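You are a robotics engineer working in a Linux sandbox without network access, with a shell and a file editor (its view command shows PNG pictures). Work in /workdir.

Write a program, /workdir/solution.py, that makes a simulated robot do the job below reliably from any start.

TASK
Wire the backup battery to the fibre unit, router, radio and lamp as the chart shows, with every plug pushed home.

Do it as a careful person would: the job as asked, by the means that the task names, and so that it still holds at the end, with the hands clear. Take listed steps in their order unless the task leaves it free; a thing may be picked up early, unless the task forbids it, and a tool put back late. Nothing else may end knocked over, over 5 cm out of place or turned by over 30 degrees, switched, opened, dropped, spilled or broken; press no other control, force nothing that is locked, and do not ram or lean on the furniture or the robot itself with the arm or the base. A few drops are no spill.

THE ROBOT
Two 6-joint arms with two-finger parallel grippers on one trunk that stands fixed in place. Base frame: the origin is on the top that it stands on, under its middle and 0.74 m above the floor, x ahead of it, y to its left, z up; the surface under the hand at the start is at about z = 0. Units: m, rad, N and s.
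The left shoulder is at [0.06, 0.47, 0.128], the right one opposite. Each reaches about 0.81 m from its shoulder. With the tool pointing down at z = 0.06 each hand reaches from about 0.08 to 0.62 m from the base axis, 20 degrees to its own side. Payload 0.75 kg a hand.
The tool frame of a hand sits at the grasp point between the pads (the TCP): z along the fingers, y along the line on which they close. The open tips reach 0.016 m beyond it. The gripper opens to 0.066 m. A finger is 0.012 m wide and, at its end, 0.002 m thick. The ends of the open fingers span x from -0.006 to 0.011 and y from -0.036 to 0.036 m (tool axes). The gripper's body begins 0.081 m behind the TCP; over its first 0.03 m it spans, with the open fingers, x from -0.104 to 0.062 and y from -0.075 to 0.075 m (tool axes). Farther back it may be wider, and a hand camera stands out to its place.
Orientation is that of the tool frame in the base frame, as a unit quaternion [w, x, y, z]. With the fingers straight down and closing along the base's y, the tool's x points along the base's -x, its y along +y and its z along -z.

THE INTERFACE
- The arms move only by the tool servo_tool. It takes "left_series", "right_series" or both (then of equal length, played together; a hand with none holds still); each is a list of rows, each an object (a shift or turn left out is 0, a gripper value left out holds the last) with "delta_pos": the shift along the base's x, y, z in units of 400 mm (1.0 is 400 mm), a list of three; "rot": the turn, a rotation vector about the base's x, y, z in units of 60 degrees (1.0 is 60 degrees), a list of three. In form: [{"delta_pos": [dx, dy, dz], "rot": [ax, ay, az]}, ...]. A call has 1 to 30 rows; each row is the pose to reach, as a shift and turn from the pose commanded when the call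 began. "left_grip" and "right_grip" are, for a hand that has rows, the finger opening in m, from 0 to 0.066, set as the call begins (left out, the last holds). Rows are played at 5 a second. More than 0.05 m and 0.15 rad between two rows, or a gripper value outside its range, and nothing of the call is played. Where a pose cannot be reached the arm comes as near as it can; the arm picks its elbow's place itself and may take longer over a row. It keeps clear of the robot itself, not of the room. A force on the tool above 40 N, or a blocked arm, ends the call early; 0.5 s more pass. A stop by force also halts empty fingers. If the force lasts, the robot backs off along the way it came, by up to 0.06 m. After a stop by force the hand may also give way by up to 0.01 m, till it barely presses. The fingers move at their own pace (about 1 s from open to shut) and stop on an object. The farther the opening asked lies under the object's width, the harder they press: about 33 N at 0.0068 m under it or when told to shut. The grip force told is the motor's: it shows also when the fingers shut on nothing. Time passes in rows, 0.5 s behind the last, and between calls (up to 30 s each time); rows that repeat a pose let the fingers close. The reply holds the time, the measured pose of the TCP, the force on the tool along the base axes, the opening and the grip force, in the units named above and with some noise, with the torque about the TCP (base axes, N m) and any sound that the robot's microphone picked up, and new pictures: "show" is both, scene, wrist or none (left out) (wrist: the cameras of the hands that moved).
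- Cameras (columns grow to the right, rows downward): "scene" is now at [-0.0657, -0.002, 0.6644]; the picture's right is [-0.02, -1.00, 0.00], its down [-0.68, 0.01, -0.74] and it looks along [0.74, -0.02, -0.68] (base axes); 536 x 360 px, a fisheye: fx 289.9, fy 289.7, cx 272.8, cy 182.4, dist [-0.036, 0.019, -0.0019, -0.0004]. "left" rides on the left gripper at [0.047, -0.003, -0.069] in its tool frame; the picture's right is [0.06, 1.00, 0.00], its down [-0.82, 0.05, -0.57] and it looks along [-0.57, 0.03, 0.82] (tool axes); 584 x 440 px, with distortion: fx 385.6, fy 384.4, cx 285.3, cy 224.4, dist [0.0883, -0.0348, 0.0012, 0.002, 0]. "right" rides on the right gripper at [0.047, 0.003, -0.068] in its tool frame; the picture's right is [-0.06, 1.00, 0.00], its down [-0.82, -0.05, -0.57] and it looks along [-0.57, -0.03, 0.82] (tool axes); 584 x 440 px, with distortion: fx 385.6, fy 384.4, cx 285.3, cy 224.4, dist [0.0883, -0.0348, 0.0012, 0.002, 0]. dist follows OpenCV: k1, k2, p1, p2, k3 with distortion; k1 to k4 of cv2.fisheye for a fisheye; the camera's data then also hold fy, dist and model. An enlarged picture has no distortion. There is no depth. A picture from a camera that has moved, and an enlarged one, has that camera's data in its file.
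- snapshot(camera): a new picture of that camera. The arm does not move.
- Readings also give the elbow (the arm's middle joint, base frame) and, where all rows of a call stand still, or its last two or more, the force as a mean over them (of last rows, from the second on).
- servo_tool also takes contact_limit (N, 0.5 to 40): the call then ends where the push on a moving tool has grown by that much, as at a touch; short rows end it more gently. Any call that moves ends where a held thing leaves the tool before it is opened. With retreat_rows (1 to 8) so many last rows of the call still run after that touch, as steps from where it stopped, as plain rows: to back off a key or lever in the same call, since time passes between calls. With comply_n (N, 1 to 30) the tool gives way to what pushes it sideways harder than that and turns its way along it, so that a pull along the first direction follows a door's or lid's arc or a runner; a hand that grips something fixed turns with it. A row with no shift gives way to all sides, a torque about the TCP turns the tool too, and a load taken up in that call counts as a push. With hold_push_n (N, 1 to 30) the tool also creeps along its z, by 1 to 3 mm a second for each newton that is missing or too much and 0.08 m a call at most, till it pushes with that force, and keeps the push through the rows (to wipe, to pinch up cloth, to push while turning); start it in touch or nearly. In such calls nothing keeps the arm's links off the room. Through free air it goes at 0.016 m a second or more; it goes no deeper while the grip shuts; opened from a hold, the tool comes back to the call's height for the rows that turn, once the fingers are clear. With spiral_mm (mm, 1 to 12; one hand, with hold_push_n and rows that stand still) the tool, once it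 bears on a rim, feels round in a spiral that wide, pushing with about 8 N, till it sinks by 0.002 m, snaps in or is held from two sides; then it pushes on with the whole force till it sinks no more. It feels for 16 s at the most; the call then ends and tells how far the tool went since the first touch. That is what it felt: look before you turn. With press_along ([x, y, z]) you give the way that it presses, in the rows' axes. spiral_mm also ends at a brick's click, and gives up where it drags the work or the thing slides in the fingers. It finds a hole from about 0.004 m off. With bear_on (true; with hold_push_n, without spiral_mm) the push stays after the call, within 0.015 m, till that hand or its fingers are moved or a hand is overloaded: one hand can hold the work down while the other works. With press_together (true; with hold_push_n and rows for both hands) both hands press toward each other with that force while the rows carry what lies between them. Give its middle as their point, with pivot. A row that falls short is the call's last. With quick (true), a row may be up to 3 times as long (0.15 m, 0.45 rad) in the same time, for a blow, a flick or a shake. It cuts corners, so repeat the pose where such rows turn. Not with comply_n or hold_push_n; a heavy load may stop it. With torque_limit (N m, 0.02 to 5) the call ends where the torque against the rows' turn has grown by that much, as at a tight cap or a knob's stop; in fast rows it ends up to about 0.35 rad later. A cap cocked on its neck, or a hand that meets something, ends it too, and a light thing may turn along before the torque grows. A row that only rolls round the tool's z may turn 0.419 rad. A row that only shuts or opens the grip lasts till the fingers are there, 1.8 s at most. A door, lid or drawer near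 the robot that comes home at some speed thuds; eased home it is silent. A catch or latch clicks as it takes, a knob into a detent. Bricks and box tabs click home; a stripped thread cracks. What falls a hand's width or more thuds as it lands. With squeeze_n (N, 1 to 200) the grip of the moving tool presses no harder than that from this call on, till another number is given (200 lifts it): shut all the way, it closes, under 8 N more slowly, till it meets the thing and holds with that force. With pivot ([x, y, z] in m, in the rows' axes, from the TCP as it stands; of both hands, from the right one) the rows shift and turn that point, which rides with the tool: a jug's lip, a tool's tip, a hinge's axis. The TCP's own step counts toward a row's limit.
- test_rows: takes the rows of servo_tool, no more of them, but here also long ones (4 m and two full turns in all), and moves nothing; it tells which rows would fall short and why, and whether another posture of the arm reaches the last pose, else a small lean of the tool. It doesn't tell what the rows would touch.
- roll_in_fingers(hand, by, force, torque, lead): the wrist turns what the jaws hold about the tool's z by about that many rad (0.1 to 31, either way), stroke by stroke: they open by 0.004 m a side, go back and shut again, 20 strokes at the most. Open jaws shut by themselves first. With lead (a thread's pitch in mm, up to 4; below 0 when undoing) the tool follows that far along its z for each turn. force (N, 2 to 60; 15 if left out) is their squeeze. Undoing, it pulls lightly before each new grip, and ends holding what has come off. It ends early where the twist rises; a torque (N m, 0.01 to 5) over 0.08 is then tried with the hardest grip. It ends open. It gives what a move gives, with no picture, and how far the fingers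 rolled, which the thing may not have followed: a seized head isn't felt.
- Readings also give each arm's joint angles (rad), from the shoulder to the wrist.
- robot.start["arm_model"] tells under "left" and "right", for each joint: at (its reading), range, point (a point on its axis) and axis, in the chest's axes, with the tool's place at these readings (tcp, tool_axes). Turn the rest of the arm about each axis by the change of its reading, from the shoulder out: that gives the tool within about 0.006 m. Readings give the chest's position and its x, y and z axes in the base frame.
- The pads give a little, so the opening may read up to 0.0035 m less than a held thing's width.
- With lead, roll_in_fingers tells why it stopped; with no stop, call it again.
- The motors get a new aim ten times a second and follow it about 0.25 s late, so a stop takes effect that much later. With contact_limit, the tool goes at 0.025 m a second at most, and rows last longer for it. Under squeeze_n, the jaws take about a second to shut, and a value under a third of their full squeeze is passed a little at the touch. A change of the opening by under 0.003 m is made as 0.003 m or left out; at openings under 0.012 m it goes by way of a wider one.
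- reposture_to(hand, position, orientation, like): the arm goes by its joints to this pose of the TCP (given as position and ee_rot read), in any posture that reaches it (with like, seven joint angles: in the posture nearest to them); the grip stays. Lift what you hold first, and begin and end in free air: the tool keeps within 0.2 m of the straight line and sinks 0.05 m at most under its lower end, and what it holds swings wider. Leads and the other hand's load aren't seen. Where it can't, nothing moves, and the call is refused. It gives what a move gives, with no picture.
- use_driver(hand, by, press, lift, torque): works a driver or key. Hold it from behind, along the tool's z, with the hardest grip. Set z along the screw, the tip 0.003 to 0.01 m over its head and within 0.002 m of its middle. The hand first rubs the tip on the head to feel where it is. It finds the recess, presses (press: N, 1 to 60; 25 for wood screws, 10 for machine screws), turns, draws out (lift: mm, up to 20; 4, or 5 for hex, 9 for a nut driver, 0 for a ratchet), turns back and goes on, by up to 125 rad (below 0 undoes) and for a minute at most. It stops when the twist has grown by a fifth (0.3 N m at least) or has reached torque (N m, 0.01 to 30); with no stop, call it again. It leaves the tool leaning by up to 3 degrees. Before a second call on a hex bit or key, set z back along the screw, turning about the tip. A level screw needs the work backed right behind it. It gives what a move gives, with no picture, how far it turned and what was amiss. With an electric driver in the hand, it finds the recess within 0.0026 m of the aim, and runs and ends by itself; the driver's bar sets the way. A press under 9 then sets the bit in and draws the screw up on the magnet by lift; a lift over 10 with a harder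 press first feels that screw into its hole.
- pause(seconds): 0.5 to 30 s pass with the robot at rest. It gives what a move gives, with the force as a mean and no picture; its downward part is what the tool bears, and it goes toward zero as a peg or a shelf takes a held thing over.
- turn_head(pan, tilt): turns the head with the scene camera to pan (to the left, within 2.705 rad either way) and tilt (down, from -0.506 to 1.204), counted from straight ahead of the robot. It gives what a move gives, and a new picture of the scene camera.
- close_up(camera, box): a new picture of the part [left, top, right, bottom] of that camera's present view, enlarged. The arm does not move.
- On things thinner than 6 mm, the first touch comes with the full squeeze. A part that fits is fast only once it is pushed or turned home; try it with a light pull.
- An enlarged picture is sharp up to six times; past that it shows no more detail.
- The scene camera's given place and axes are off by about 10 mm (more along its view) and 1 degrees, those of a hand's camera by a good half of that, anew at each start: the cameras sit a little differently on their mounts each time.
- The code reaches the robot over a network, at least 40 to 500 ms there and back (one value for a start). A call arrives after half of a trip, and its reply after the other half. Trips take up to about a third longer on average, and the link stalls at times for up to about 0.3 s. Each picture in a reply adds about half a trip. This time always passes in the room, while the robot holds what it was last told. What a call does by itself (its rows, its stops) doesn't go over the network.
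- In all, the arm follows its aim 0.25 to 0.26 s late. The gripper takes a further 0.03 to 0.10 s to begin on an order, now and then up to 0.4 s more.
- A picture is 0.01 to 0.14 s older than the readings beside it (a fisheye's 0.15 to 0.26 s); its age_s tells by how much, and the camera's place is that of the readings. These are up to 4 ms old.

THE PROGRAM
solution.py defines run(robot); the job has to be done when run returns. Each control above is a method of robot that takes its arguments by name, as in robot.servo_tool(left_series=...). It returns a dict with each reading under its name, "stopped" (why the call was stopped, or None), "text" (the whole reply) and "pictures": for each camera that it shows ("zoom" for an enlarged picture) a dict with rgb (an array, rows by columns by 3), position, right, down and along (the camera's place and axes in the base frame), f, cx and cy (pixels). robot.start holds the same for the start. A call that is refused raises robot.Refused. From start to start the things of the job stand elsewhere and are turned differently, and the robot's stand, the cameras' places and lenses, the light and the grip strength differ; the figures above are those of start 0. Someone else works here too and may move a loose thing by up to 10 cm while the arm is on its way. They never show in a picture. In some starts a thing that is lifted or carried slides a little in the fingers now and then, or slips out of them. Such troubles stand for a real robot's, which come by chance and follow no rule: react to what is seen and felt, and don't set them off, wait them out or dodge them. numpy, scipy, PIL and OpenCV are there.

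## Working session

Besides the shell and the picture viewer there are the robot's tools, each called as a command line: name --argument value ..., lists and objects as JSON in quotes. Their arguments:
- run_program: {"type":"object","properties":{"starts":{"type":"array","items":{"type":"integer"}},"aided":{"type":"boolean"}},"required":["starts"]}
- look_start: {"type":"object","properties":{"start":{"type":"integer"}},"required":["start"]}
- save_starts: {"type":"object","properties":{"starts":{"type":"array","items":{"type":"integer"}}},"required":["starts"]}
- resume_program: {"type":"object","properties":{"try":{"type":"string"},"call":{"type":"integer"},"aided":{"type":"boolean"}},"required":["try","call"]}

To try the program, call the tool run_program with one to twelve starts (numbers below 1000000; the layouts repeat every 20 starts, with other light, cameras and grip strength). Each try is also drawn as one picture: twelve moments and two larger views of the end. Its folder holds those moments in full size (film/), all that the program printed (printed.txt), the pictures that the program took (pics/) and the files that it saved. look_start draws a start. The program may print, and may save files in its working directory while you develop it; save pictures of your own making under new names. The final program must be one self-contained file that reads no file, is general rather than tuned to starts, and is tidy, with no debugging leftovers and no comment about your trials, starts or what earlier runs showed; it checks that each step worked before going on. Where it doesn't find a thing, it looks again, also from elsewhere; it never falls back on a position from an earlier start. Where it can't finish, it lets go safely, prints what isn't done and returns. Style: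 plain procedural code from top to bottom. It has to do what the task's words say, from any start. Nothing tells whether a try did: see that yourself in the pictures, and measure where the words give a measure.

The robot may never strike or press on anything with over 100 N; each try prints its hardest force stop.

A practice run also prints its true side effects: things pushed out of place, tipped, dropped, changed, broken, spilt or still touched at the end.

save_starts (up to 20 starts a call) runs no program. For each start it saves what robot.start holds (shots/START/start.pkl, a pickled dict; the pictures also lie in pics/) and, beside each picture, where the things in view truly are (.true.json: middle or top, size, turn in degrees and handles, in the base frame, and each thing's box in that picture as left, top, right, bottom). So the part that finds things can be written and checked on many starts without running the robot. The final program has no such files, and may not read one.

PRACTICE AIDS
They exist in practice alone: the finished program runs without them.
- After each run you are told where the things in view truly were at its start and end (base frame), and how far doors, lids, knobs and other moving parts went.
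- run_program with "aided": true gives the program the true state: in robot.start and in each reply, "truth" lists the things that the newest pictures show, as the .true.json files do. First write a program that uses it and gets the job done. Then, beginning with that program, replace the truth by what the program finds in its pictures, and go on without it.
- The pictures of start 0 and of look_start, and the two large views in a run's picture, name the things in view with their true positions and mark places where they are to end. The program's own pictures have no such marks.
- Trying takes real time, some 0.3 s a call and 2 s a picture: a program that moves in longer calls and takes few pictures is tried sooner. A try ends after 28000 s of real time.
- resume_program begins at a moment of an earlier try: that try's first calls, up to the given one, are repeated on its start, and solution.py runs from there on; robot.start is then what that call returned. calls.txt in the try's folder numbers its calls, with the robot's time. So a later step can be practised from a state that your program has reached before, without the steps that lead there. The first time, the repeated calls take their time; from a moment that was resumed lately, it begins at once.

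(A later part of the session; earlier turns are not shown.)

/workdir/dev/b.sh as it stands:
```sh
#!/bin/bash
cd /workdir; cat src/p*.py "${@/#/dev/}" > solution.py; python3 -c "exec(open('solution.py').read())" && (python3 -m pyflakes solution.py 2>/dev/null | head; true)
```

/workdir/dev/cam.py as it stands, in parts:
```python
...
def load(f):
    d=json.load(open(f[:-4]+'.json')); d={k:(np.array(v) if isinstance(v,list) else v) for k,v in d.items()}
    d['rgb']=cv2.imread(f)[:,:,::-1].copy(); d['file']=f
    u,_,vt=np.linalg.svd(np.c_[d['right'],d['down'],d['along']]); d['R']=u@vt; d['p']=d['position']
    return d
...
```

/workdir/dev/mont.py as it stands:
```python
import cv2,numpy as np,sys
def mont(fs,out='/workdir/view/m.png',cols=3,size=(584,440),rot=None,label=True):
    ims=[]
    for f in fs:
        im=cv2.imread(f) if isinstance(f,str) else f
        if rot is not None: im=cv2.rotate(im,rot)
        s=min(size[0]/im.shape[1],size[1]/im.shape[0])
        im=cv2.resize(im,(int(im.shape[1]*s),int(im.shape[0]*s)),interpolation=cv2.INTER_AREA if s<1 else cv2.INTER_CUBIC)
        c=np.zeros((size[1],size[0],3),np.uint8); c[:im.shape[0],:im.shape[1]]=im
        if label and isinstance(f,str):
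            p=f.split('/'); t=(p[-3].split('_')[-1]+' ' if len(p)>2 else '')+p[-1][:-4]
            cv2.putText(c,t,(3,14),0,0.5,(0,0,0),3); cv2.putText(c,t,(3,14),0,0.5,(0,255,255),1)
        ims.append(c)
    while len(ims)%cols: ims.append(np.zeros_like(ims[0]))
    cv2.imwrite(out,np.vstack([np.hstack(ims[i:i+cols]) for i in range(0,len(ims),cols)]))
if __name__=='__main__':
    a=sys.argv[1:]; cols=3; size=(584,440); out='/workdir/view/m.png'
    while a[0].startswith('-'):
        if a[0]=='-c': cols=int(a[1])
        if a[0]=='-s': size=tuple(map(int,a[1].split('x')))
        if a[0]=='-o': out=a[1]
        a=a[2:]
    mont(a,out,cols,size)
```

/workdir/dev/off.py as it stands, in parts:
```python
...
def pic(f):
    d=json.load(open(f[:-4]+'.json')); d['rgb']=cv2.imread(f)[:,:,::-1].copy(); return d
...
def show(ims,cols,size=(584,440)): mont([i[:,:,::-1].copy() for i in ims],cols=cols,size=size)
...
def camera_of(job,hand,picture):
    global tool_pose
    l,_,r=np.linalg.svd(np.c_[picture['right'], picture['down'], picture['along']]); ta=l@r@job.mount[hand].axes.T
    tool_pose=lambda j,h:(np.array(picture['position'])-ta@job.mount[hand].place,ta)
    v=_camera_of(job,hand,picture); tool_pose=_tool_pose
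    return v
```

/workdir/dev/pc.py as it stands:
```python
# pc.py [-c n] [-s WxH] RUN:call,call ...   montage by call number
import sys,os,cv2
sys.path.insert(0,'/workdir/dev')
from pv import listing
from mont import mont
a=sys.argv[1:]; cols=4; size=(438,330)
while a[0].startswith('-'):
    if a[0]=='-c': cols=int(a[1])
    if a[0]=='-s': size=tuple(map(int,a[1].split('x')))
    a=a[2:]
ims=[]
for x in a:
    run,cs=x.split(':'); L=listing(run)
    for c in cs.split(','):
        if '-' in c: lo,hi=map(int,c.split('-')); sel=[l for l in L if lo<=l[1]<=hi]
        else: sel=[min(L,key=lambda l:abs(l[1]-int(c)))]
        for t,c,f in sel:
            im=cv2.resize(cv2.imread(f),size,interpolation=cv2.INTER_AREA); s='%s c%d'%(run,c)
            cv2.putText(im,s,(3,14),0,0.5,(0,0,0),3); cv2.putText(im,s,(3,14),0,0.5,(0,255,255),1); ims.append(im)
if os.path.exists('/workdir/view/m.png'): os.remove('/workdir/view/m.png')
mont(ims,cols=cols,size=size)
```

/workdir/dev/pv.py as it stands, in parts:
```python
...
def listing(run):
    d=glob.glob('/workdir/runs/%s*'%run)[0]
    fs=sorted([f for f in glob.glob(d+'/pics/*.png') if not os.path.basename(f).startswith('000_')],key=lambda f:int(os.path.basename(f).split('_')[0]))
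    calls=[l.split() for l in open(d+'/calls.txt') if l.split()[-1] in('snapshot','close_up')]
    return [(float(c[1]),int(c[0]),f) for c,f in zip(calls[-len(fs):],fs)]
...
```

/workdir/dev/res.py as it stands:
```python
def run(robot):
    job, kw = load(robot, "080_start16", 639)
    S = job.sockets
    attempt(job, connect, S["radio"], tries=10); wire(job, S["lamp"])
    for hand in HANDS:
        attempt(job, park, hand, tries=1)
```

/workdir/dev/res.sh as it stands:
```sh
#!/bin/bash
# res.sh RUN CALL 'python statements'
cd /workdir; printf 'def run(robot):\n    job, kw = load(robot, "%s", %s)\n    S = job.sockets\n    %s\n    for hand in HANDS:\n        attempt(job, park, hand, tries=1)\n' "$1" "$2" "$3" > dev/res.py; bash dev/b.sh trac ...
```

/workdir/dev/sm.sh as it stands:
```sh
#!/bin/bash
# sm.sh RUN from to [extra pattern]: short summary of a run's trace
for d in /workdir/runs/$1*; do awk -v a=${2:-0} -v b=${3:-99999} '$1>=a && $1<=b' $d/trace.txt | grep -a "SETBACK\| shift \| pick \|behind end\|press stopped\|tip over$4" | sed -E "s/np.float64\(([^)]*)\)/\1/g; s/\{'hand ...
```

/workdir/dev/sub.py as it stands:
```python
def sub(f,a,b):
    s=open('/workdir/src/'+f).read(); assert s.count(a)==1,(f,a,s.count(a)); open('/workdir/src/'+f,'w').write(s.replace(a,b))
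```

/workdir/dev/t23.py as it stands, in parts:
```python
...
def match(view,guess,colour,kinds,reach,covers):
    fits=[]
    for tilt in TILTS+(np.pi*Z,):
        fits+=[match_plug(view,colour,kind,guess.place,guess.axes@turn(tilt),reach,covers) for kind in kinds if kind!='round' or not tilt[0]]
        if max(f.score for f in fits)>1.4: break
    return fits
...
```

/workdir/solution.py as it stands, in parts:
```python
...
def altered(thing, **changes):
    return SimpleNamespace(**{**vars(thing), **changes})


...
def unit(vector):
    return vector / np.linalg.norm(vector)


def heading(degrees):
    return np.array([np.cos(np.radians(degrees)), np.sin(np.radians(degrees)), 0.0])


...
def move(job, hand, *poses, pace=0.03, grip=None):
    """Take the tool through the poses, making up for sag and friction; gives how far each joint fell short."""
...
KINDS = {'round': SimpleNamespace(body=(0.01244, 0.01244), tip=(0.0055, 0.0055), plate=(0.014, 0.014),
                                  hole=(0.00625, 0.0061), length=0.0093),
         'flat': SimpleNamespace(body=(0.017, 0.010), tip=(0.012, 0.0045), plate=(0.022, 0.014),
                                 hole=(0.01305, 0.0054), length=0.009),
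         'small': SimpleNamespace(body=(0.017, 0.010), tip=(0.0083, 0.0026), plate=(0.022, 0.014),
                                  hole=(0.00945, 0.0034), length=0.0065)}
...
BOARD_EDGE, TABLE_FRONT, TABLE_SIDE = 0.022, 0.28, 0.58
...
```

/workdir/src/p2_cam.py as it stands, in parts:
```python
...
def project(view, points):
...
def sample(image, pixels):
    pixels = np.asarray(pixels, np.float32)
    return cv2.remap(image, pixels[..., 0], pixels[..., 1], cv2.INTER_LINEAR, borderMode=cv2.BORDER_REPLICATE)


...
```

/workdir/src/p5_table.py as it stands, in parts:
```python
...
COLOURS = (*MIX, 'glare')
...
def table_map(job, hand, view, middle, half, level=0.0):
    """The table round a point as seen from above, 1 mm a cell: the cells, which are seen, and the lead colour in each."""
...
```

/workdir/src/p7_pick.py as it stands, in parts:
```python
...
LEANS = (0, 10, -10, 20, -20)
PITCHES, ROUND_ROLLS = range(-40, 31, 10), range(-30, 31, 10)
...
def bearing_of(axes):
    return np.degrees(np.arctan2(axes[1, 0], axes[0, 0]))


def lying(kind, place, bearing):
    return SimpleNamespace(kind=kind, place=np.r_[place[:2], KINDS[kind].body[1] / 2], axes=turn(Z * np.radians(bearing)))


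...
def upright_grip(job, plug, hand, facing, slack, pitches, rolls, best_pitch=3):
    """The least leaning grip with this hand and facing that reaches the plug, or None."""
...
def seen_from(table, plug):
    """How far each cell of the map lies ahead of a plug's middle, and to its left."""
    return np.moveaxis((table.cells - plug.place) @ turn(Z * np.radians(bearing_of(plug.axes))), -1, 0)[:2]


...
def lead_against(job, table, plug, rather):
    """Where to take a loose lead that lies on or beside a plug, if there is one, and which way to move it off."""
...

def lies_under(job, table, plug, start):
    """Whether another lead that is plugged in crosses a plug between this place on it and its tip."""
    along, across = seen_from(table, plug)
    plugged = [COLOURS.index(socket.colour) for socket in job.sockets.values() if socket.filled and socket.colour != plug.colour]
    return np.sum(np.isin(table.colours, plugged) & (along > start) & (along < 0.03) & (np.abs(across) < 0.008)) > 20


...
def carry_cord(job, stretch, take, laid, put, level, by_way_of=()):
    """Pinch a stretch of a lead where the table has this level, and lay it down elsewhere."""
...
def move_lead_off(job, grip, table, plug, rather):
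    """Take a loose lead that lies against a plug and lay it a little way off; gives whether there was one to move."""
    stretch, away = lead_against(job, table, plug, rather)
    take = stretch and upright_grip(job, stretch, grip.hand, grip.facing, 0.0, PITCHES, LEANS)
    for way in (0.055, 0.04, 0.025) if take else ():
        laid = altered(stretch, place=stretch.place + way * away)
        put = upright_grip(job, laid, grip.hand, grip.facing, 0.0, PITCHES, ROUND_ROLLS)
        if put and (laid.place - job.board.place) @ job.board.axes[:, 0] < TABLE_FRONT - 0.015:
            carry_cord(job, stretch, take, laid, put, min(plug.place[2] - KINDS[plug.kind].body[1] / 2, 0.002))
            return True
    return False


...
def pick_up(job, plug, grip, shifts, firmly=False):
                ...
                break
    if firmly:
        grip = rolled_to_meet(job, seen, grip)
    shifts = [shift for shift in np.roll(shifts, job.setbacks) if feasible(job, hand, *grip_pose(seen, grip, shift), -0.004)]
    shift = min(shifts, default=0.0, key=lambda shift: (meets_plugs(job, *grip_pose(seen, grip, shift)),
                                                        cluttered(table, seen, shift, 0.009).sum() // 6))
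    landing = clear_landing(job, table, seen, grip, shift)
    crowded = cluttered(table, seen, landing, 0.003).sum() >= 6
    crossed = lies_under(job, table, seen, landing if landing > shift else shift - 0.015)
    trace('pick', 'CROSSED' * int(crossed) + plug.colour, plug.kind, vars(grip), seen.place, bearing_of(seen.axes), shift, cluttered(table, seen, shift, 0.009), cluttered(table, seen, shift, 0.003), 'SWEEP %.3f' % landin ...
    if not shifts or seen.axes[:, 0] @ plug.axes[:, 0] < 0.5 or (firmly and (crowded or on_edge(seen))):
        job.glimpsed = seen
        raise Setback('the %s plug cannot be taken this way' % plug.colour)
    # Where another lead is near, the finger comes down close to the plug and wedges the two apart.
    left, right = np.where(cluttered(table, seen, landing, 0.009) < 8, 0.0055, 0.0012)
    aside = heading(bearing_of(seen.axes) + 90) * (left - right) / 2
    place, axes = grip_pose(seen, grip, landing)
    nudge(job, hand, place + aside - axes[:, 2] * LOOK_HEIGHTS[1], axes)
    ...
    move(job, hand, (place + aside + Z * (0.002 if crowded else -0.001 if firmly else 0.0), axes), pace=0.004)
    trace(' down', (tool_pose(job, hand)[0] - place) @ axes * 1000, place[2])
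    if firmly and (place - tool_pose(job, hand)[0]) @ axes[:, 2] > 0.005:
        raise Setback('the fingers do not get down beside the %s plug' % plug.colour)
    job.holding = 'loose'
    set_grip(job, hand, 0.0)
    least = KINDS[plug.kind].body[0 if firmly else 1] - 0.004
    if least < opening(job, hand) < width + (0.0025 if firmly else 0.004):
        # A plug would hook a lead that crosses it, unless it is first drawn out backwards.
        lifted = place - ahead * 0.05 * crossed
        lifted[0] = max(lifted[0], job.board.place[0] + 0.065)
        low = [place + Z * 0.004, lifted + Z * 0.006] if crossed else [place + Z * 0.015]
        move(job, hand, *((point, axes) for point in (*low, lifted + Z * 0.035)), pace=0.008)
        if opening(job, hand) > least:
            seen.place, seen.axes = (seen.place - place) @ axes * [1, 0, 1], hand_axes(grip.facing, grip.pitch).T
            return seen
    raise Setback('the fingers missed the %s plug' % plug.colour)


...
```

```bash
cd /workdir && cat dev/t54.py; echo -----; cat dev/t37.py; cat dev/pv.py | head -30; du -sh runs; df -h /workdir | tail -1
```

```text
exec(open('/workdir/dev/t37.py').read().replace("__main__","x"))
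import re
trace=lambda *a:None
ims=[];n=0;hit=0
for run in sorted(glob.glob('/workdir/runs/04[45]_*')):
    run=run.split('/')[-1]
    fs=sorted((int(re.findall(r'job_(\d+)',f)[0]),f) for f in glob.glob('/workdir/runs/'+run+'/job_*.pkl'))
    if not fs: continue
    L={c:f for t,c,f in listing(run)}
    for line in open('/workdir/runs/'+run+'/trace.txt',errors='ignore'):
        m=re.match(r"(\d+) \d+ pick (\w+) (\w+) \{'hand': '(\w+)', 'facing': (\d+).*\} \[([^\]]*)\] (\S+) \S+ \[(\d+) (\d+)\] \[(\d+) (\d+)\]",line)
        if not m: continue
        c=int(m[1]); col,kind,hand,facing=m[2],m[3],m[4],int(m[5])
        if c>750: continue
        job=SimpleNamespace(**pickle.load(open([f for k,f in fs if k<=c][-1],'rb'))[0]); job.reading[hand+'_opening']=0.05
        s=c
        while 'zoom' in L[s]: s-=1
        plug=lying(kind,np.array(m[6].split(),float),float(m[7])); plug.place[2]=float(m[6].split()[2]); plug.colour=col
        v=camera_of(job,hand,pic(L[s])); tp=tool_pose; t=table_map(job,hand,v,plug.place,(0.06,0.06),job.level[hand] if facing else 0.0)
        r=lead_against(job,t,plug); n+=1; crowded=int(m[10])+int(m[11])>=6
        if r or crowded:
            im=sample(v.rgb,project(v,t.cells)); im[~t.seen]//=2; im=cv2.resize(im,None,fx=2,fy=2)
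            P=lambda p:tuple(np.round(((p[:2]-t.cells[0,0,:2])*2000)[::-1]).astype(int))
            cv2.line(im,P(plug.place),P(plug.place+0.014*plug.axes[:,0]),(255,0,255),1)
            if r:
                hit+=1
                cv2.line(im,P(r[0].place-0.011*r[0].axes[:,1]),P(r[0].place+0.011*r[0].axes[:,1]),(0,255,0),2); cv2.arrowedLine(im,P(r[0].place),P(r[0].place+0.025*r[1]),(255,0,0),1)
            cv2.putText(im,'%s c%d f%d %s'%(run[-2:],c,facing,col[:2]),(2,12),0,0.45,(0,255,255),1)
            ims.append((bool(r),im))
print(n,hit,len(ims))
ims=[i for k,i in ims if k]+[i for k,i in ims if not k]
pickle.dump(ims,open('/tmp/ims.pkl','wb'))
show(ims[:48],8,(240,240))
-----
exec(open('/workdir/dev/off.py').read())
import re,time
def setup(run):
    L={c:f for t,c,f in listing(run)}
    fs=sorted(glob.glob('/workdir/runs/'+run+'/job_*.pkl'),key=lambda f:int(re.findall(r'job_(\d+)',f)[0]))
    d,kw=pickle.load(open(fs[0],'rb')); job=SimpleNamespace(**d)
    return job,L
if __name__=='__main__':
  for s,c,col,kind,hand in [(42,601,'white','small','left'),(42,677,'white','small','left'),(42,1176,'white','small','left'),(43,651,'white','small','left'),(49,578,'white','flat','left'),(43,408,'white','small','left'),(42,124,'blue','round','right'),(40,159,'blue','round','right'),(40,765,'blue','round','right')]:
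    job,L=setup('043_start%d'%s); job.reading[hand+'_opening']=0.05
    v=camera_of(job,hand,pic(L[c])); z=camera_of(job,hand,pic(L[c+1]))
    mid=z.place+z.axes[:,2]*(0.005-z.place[2])/z.axes[2,2]
    t=table_map(job,hand,v,mid,(0.1,0.1)); g=plug_guesses(t,col)
    close_up=lambda *a:z
    print(s,c,[(x.place.round(3),round(bearing_of(x.axes)),round(x.score,2)) for x in g[:2]])
    if not g: continue
    t0=time.time(); recognise_plug(job,hand,g[0],col,[kind]); print('   %.1fs'%(time.time()-t0))
# pv.py RUN [-c n] [-s WxH] t0:t1 ... | t ...   -> montage of the program's pictures by robot time
import sys,glob,os,cv2,numpy as np
sys.path.insert(0,'/workdir/dev')
from mont import mont
def listing(run):
    d=glob.glob('/workdir/runs/%s*'%run)[0]
    fs=sorted([f for f in glob.glob(d+'/pics/*.png') if not os.path.basename(f).startswith('000_')],key=lambda f:int(os.path.basename(f).split('_')[0]))
    calls=[l.split() for l in open(d+'/calls.txt') if l.split()[-1] in('snapshot','close_up')]
    return [(float(c[1]),int(c[0]),f) for c,f in zip(calls[-len(fs):],fs)]
if __name__=='__main__':
    a=sys.argv[1:]; L=listing(a[0]); a=a[1:]; cols=4; size=(438,330)
    while a[0].startswith('-'):
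        if a[0]=='-c': cols=int(a[1])
        if a[0]=='-s': size=tuple(map(int,a[1].split('x')))
        a=a[2:]
    sel=[]
    for x in a:
        if ':' in x:
            p=[float(v) for v in x.split(':')]; sel+=[l for l in L if p[0]<=l[0]<=p[1]][::int(p[2]) if len(p)>2 else 1]
        else: sel.append(min(L,key=lambda l:abs(l[0]-float(x))))
    ims=[]
    for t,c,f in sel:
        im=cv2.resize(cv2.imread(f),size,interpolation=cv2.INTER_AREA); s='%.1f c%d %s'%(t,c,os.path.basename(f)[:-4])
        cv2.putText(im,s,(3,14),0,0.5,(0,0,0),3); cv2.putText(im,s,(3,14),0,0.5,(0,255,255),1); ims.append(im)
    if os.path.exists('/workdir/view/m.png'): os.remove('/workdir/view/m.png')
    mont(ims,cols=cols,size=size)
1.9G	runs
/dev/vda        252G  3.6G   78G   5% /
```

```bash
cd /workdir && cat > dev/t83.py <<'EOF'
exec(open('/workdir/dev/t37.py').read().replace("__main__","x"))
import re
trace=lambda *a:None
out=[]
for run in sorted(sum([glob.glob('/workdir/runs/%s_*'%r) for r in sys.argv[1:]],[])):
    run=run.split('/')[-1]
    fs=sorted((int(re.findall(r'job_(\d+)',f)[0]),f) for f in glob.glob('/workdir/runs/'+run+'/job_*.pkl'))
    if not fs: continue
    L={c:f for t,c,f in listing(run)}
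    for line in open('/workdir/runs/'+run+'/trace.txt',errors='ignore'):
        m=re.match(r"(\d+) \d+ pick (?:CROSSED)?(\w+) (\w+) \{'hand': '(\w+)', 'facing': (\d+).*\} \[([^\]]*)\] (\S+) (\S+) \[(\d+) (\d+)\] \[(\d+) (\d+)\] (?:SWEEP (\S+))?",line)
        if not m: continue
        c=int(m[1]); col,kind,hand,facing=m[2],m[3],m[4],int(m[5])
        job=SimpleNamespace(**pickle.load(open([f for k,f in fs if k<=c][-1],'rb'))[0]); job.reading[hand+'_opening']=0.05
        s=c
        while 'zoom' in L[s]: s-=1
        plug=lying(kind,np.array(m[6].split(),float),float(m[7])); plug.place[2]=float(m[6].split()[2]); plug.colour=col
        v=camera_of(job,hand,pic(L[s])); t=table_map(job,hand,v,plug.place,(0.06,0.06),job.level[hand] if facing else 0.0)
        im=sample(v.rgb,project(v,t.cells)); im[~t.seen]//=2
        out.append((run,c,job.sockets,t,plug,float(m[8]),float(m[13]) if m[13] else float(m[8]),im))
pickle.dump(out,open('/tmp/picks.pkl','wb')); print(len(out))
EOF
python3 dev/t83.py 076 080 081 082
cat > dev/t84.py <<'EOF'
exec(open('/workdir/dev/off.py').read())
ims=[];old=0
for run,c,socks,t,plug,shift,landing,im in pickle.load(open('/tmp/picks.pkl','rb')):
    job=SimpleNamespace(sockets=socks); start=landing if landing>shift else shift-0.015
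    old+=lies_under(job,t,plug,start)
    along,across=seen_from(t,plug)
    best=0
    for col in {s.colour for s in socks.values() if s.filled}-{plug.colour}:
        near=(t.colours==COLOURS.index(col))&(along>start-0.008)&(along<0.034)&(np.abs(np.abs(across)-0.014)<0.004)
        best=max(best,min(np.sum(near&(across>0)),np.sum(near&(across<0))))
    if best>0 or landing>shift:
        im=cv2.resize(im,None,fx=2,fy=2); cv2.putText(im,'%s c%d %d %s'%(run[1:3]+'/'+run[-2:],c,best,'S'*(landing>shift)),(2,12),0,0.45,(0,255,255),1); ims.append(im)
print(old,len(ims)); show(ims[:30],6,(240,240))
EOF
python3 dev/t84.py
```

```text
Traceback (most recent call last):
  File "/workdir/dev/t83.py", line 16, in <module>
    while 'zoom' in L[s]: s-=1
                    ~^^^
KeyError: 301
Traceback (most recent call last):
  File "/workdir/dev/t84.py", line 3, in <module>
    for run,c,socks,t,plug,shift,landing,im in pickle.load(open('/tmp/picks.pkl','rb')):
                                                           ~~~~^^^^^^^^^^^^^^^^^^^^^^^
FileNotFoundError: [Errno 2] No such file or directory: '/tmp/picks.pkl'
```

View /workdir/view/m.png

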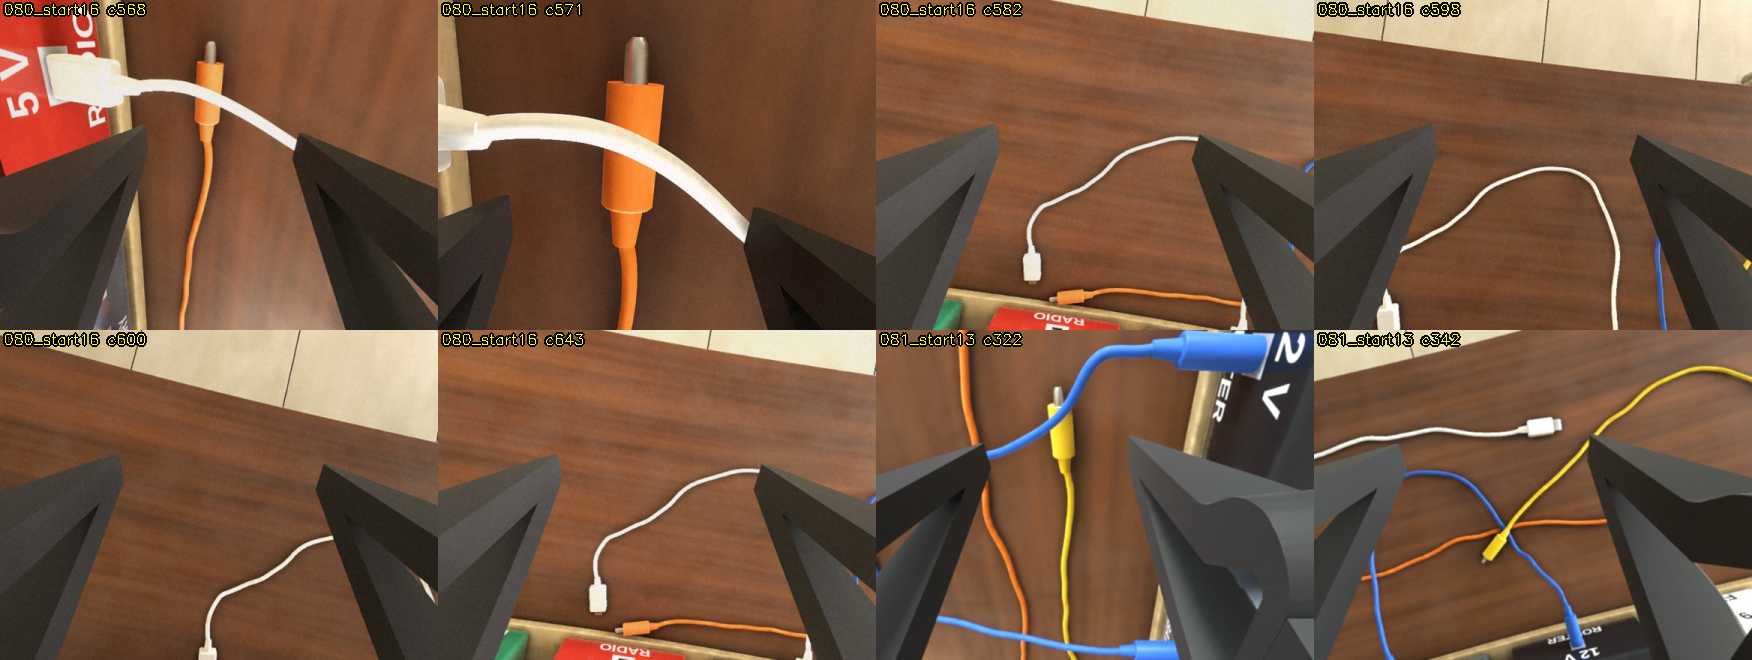

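```bash
cd /workdir && sed -i "s/while 'zoom' in L\[s\]/while 'zoom' in L.get(s,'zoom')/" dev/t83.py && python3 dev/t83.py 076 080 081 082 && python3 dev/t84.py
```

```text
Traceback (most recent call last):
  File "/workdir/dev/t83.py", line 14, in <module>
    job=SimpleNamespace(**pickle.load(open([f for k,f in fs if k<=c][-1],'rb'))[0]); job.reading[hand+'_opening']=0.05
                                           ~~~~~~~~~~~~~~~~~~~~~~~~~^^^^
IndexError: list index out of range
```

View /workdir/view/m.png

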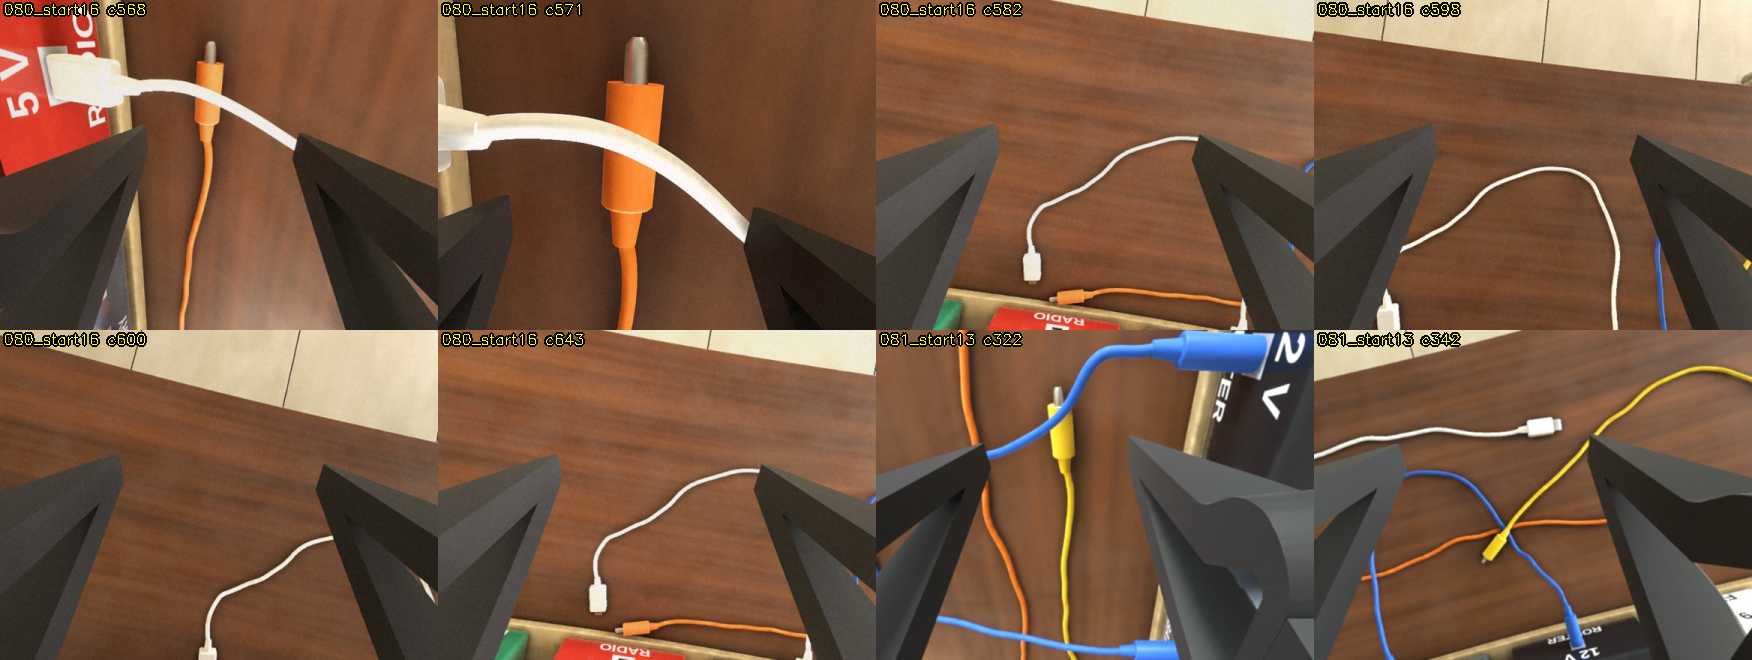

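```bash
cd /workdir && python3 dev/t83.py 076 080 082 && python3 dev/t84.py
```

```text
180
38 19
```

View /workdir/view/m.png

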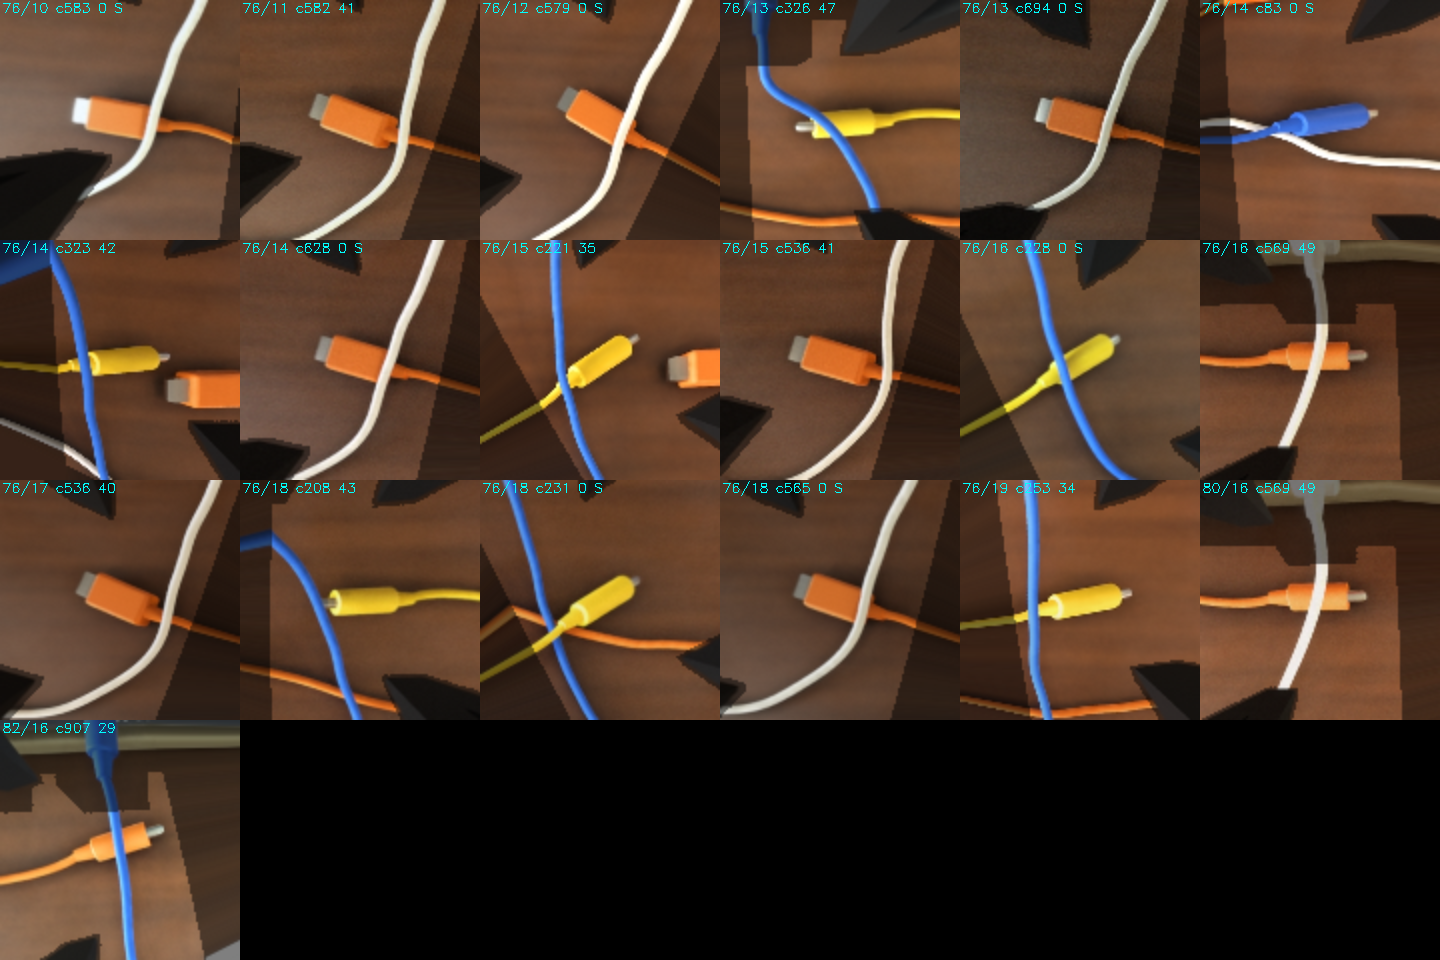

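```bash
cd /workdir && cat > /tmp/e.py <<'EOF'
exec(open('/workdir/dev/sub.py').read())
sub('p7_pick.py','''def lies_under(job, table, plug, start):
    """Whether another lead that is plugged in crosses a plug between this place on it and its tip."""
    along, across = seen_from(table, plug)
    plugged = [COLOURS.index(socket.colour) for socket in job.sockets.values() if socket.filled and socket.colour != plug.colour]
    return np.sum(np.isin(table.colours, plugged) & (along > start) & (along < 0.03) & (np.abs(across) < 0.008)) > 20
''','''def lies_under(job, table, plug):
    """Whether another lead that is plugged in crosses the middle or the front of a plug."""
    along, across = seen_from(table, plug)
    plugged = [COLOURS.index(socket.colour) for socket in job.sockets.values() if socket.filled and socket.colour != plug.colour]
    near = np.isin(table.colours, plugged) & (np.abs(along - 0.008) < 0.025)
    left, right = (along[near & (np.abs(across - side) < 0.003)] for side in (0.013, -0.013))
    return min(len(left), len(right)) > 12 and -0.005 < (np.median(left) + np.median(right)) / 2 < 0.02
''')
sub('p7_pick.py','''    """Take a loose lead that lies against a plug and lay it a little way off; gives whether there was one to move."""
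    stretch, away = lead_against(job, table, plug, rather)
    take = stretch and upright_grip(job, stretch, grip.hand, grip.facing, 0.0, PITCHES, LEANS)
    for way in (0.055, 0.04, 0.025) if take else ():
        laid = altered(stretch, place=stretch.place + way * away)
        put = upright_grip(job, laid, grip.hand, grip.facing, 0.0, PITCHES, ROUND_ROLLS)
        if put and (laid.place - job.board.place) @ job.board.axes[:, 0] < TABLE_FRONT - 0.015:
            carry_cord(job, stretch, take, laid, put, min(plug.place[2] - KINDS[plug.kind].body[1] / 2, 0.002))
            return True
''','''    """Part a plug from a lead that lies against it; gives whether anything was moved."""
    stretch, away = lead_against(job, table, plug, rather)
    under, bearing = lies_under(job, table, plug), bearing_of(plug.axes)
    if under:
        # A lead that is plugged in stays, and the plug is drawn out from under it by its own cord.
        stretch, away = lying('round', plug.place - 0.042 * heading(bearing), bearing), unit(0.5 * X - heading(bearing))
    take = stretch and upright_grip(job, stretch, grip.hand, grip.facing, 0.0, PITCHES, LEANS)
    for way in (0.055, 0.04, 0.025) if take else ():
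        laid = altered(stretch, place=stretch.place + way * away)
        put = upright_grip(job, laid, grip.hand, grip.facing, 0.0, PITCHES, ROUND_ROLLS)
        if put and 0.05 < (laid.place - job.board.place) @ job.board.axes[:, 0] < TABLE_FRONT - 0.015:
            carry_cord(job, stretch, take, laid, put, min(plug.place[2] - KINDS[plug.kind].body[1] / 2, 0.002))
            plug.place = plug.place + way * away * under
            return True
''')
sub('p7_pick.py','''    crossed = lies_under(job, table, seen, landing if landing > shift else shift - 0.015)
''','')
sub('p7_pick.py',"""'CROSSED' * int(crossed) + plug.colour""","plug.colour")
sub('p7_pick.py','''        # A plug would hook a lead that crosses it, unless it is first drawn out backwards.
        lifted = place - ahead * 0.05 * crossed
        lifted[0] = max(lifted[0], job.board.place[0] + 0.065)
        low = [place + Z * 0.004, lifted + Z * 0.006] if crossed else [place + Z * 0.015]
        move(job, hand, *((point, axes) for point in (*low, lifted + Z * 0.035)), pace=0.008)
''','''        lifted = place + Z * 0.035 + X * max(0.0, job.board.place[0] + 0.065 - place[0])
        move(job, hand, (place + Z * 0.015, axes), (lifted, axes), pace=0.008)
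''')
EOF
python3 /tmp/e.py; diff src/p7_pick.py src_076/p7_pick.py | grep -n "lifted\|0.035" ; cat > dev/t84.py <<'EOF'
exec(open('/workdir/dev/off.py').read())
for run,c,socks,t,plug,shift,landing,im in pickle.load(open('/tmp/picks.pkl','rb')):
    if lies_under(SimpleNamespace(sockets=socks),t,plug): print(run,c)
EOF
python3 dev/t84.py; head -3 runs/081_start13/trace.txt | cut -c1-100; tail -8 runs/081_start13/solution.py
bash dev/res.sh 076_start16 558 'attempt(job, connect, S["radio"], tries=1); attempt(job, draw_aside, S["lamp"], tries=3); attempt(job, connect, S["radio"], tries=1)'
```

```text
32:<         lifted = place + Z * 0.035 + X * max(0.0, job.board.place[0] + 0.065 - place[0])
33:<         move(job, hand, (place + Z * 0.015, axes), (lifted, axes), pace=0.008)
35:>         lifted = place + Z * 0.035 + X * max(0.0, job.board.place[0] + 0.06 - place[0]), axes
36:>         move(job, hand, (place + Z * 0.015, axes), lifted, pace=0.008)
076_start13 326
076_start16 569
080_start16 569
082_start16 907
317 499 look right -0.3155 [[0.3373 -0.1855 1.349]]
318 499 recognise yellow round 1.508 0.866 lead 1.508 [0.338 -0.1867 0.013] bearing -84.29 tilt [3.6
320 503 shift [0.338 -0.1867 0.013] -84.29 to [0.3623 -0.5155 0.006] 170 {'hand': 'right', 'facing':
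    job.snapped=False
    return job,kw
def run(robot):
    job, kw = load(robot, "076_start13", 315)
    S = job.sockets
    attempt(job, draw_aside, S["fibre unit"], tries=3); look_down(job, -0.2); attempt(job, connect, S["router"], tries=1)
    for hand in HANDS:
        attempt(job, park, hand, tries=1)
```

resume_program --try "076_start16" --call 558 --aided true

```text
start 16: the program ran to its end; ended at 947 s after 48 calls; force stops 0; side effects: none; picture: runs/083_start16/film.png
truly, at the start (base frame, m): yellow lead middle [0.364, -0.1, 0.003]; yellow round plug middle [0.377, 0.146, 0.006], turned -3.0 degrees; yellow round plug middle [0.35, -0.345, 0.006], turned 177.0 degrees; blue lead middle [0.481, 0.065, 0.003]; blue round plug middle [0.467, 0.31, 0.006], turned 3.0 degrees; blue round plug middle [0.496, -0.18, 0.006], turned -177.0 degrees; white lead middle [0.553, 0.092, 0.003]; white flat plug middle [0.553, -0.154, 0.005], turned -180.0 degrees; white small flat plug middle [0.553, 0.336, 0.005], turned 0.0 degrees; orange lead middle [0.312, -0.073, 0.003]; orange flat plug middle [0.307, -0.319, 0.005], turned 179.0 degrees; orange round plug middle [0.318, 0.172, 0.006], turned -1.0 degrees
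truly, at the end (base frame, m): yellow lead middle [0.392, -0.235, 0.018]; yellow round plug middle [0.279, -0.37, 0.042], turned 90.0 degrees; blue lead middle [0.401, -0.118, 0.019]; blue round plug middle [0.28, -0.045, 0.042], turned 90.0 degrees; white lead middle [0.401, 0.081, 0.016]; white flat plug middle [0.28, 0.005, 0.042], turned 88.0 degrees; white small flat plug middle [0.281, 0.18, 0.042], turned 91.0 degrees; orange lead middle [0.467, 0.324, 0.003]; orange flat plug middle [0.389, 0.117, 0.006], turned 147.0 degrees; orange round plug middle [0.365, 0.479, 0.006], turned 96.0 degrees
```

```bash
cd /workdir && bash dev/sm.sh 083 0 9999 "\|== connect\| down \|move lead\|lead held\|recognise"; python3 dev/pc.py -c 4 -s 438x330 083:566-590; bash dev/res.sh 076_start13 315 'attempt(job, draw_aside, S["fibre unit"], tries=3); look_down(job, -0.2); attempt(job, connect, S["router"], tries=1)'
```

```text
558 == connect radio 856.7
564 recognise orange round 1.265 0.817 lead 0.296 [0.324 0.176 0.007] bearing 91.02 tilt [1.559 2.829] 0.006 0
566 shift [0.324 0.176 0.007] 91.02 to [0.365 0.476 0.006] -170 l f0 p-10 r0
569 recognise orange round 1.198 0.780 lead 1.198 [0.319 0.179 0.010] bearing 90.02 tilt [2.38 2.078] 0.006 0
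569 move lead [0.319 0.137 0.006] 90.02 [0.343 0.088 0.006] l f0 p0 r20 {'hand': 'left', 'facing': 0, 'pitch': 0, 'roll': 10}
573  lead held 0.003 [4.581 0.209 2.514]
580 recognise orange round 1.422 0.934 lead 1.422 [0.342 0.134 0.010] bearing 81.3 tilt [1.877 2.212] 0.006 0
580 pick orange round l f0 p-10 r20 [0.342 0.134 0.010] 81.3 0.000 [0 0] [0 0] 
582 recognise orange round 1.414 0.926 lead 1.414 [0.343 0.133 0.009] bearing 81.23 tilt [2.478 1.213] 0.006 0
585  down [-0.304 0.111 -3.139] 0.019
596 == connect radio 925.3
```

View /workdir/view/m.png

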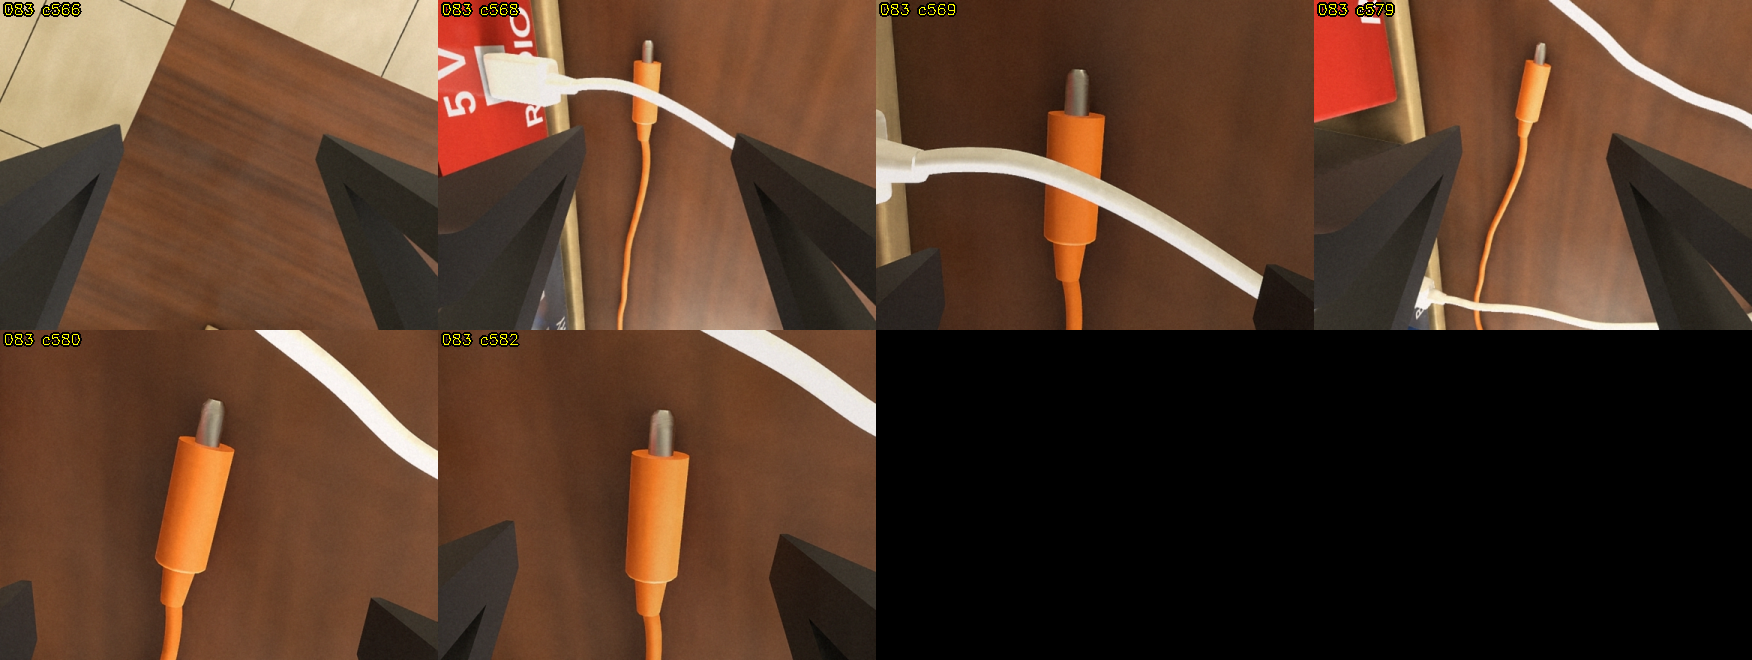

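resume_program --try "076_start13" --call 315 --aided true

```text
start 13: the program ran to its end; ended at 584 s after 47 calls; force stops 0; side effects: none; picture: runs/084_start13/film.png
truly, at the start (base frame, m): yellow lead middle [0.327, 0.06, 0.003]; yellow round plug middle [0.315, 0.306, 0.006], turned 3.0 degrees; yellow round plug middle [0.34, -0.185, 0.006], turned -177.0 degrees; blue lead middle [0.447, -0.085, 0.003]; blue round plug middle [0.468, 0.16, 0.006], turned -5.0 degrees; blue round plug middle [0.426, -0.33, 0.006], turned 175.0 degrees; white lead middle [0.52, -0.004, 0.003]; white flat plug middle [0.49, -0.247, 0.005], turned 173.0 degrees; white small flat plug middle [0.551, 0.239, 0.005], turned -7.0 degrees; orange lead middle [0.384, -0.09, 0.003]; orange flat plug middle [0.369, -0.336, 0.005], turned 177.0 degrees; orange round plug middle [0.399, 0.155, 0.006], turned -3.0 degrees
truly, at the end (base frame, m): yellow lead middle [0.455, -0.366, 0.004]; yellow round plug middle [0.383, -0.148, 0.008], turned 21.0 degrees; yellow round plug middle [0.365, -0.515, 0.006], turned 80.0 degrees; blue lead middle [0.398, -0.116, 0.018]; blue round plug middle [0.279, -0.045, 0.042], turned 90.0 degrees; blue round plug middle [0.28, -0.226, 0.042], turned 87.0 degrees; white lead middle [0.52, -0.004, 0.003]; white flat plug middle [0.49, -0.247, 0.005], turned 173.0 degrees; white small flat plug middle [0.551, 0.239, 0.005], turned -7.0 degrees; orange lead middle [0.384, -0.091, 0.003]; orange flat plug middle [0.369, -0.336, 0.005], turned 177.0 degrees; orange round plug middle [0.399, 0.155, 0.006], turned -3.0 degrees
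```

```bash
cd /workdir && bash dev/sm.sh 084 0 9999 "\|== connect\|move lead\|lead held"; cp -r src src_085; bash dev/b.sh trace.py
```

```text
320 shift [0.337 -0.186 0.013] -82.8 to [0.362 -0.515 0.006] 170 r f0 p0 r0
323 move lead [0.335 -0.139 0.006] -85.44 [0.357 -0.089 0.006] r f0 p0 r-10 {'hand': 'right', 'facing': 0, 'pitch': 0, 'roll'
327  lead held 0.002 [5.361 -1.847 1.928]
334 pick yellow round r f0 p0 r0 [0.359 -0.131 0.008] -86.19 0.000 [0 0] [0 0] 
353 == connect router 569.3
```

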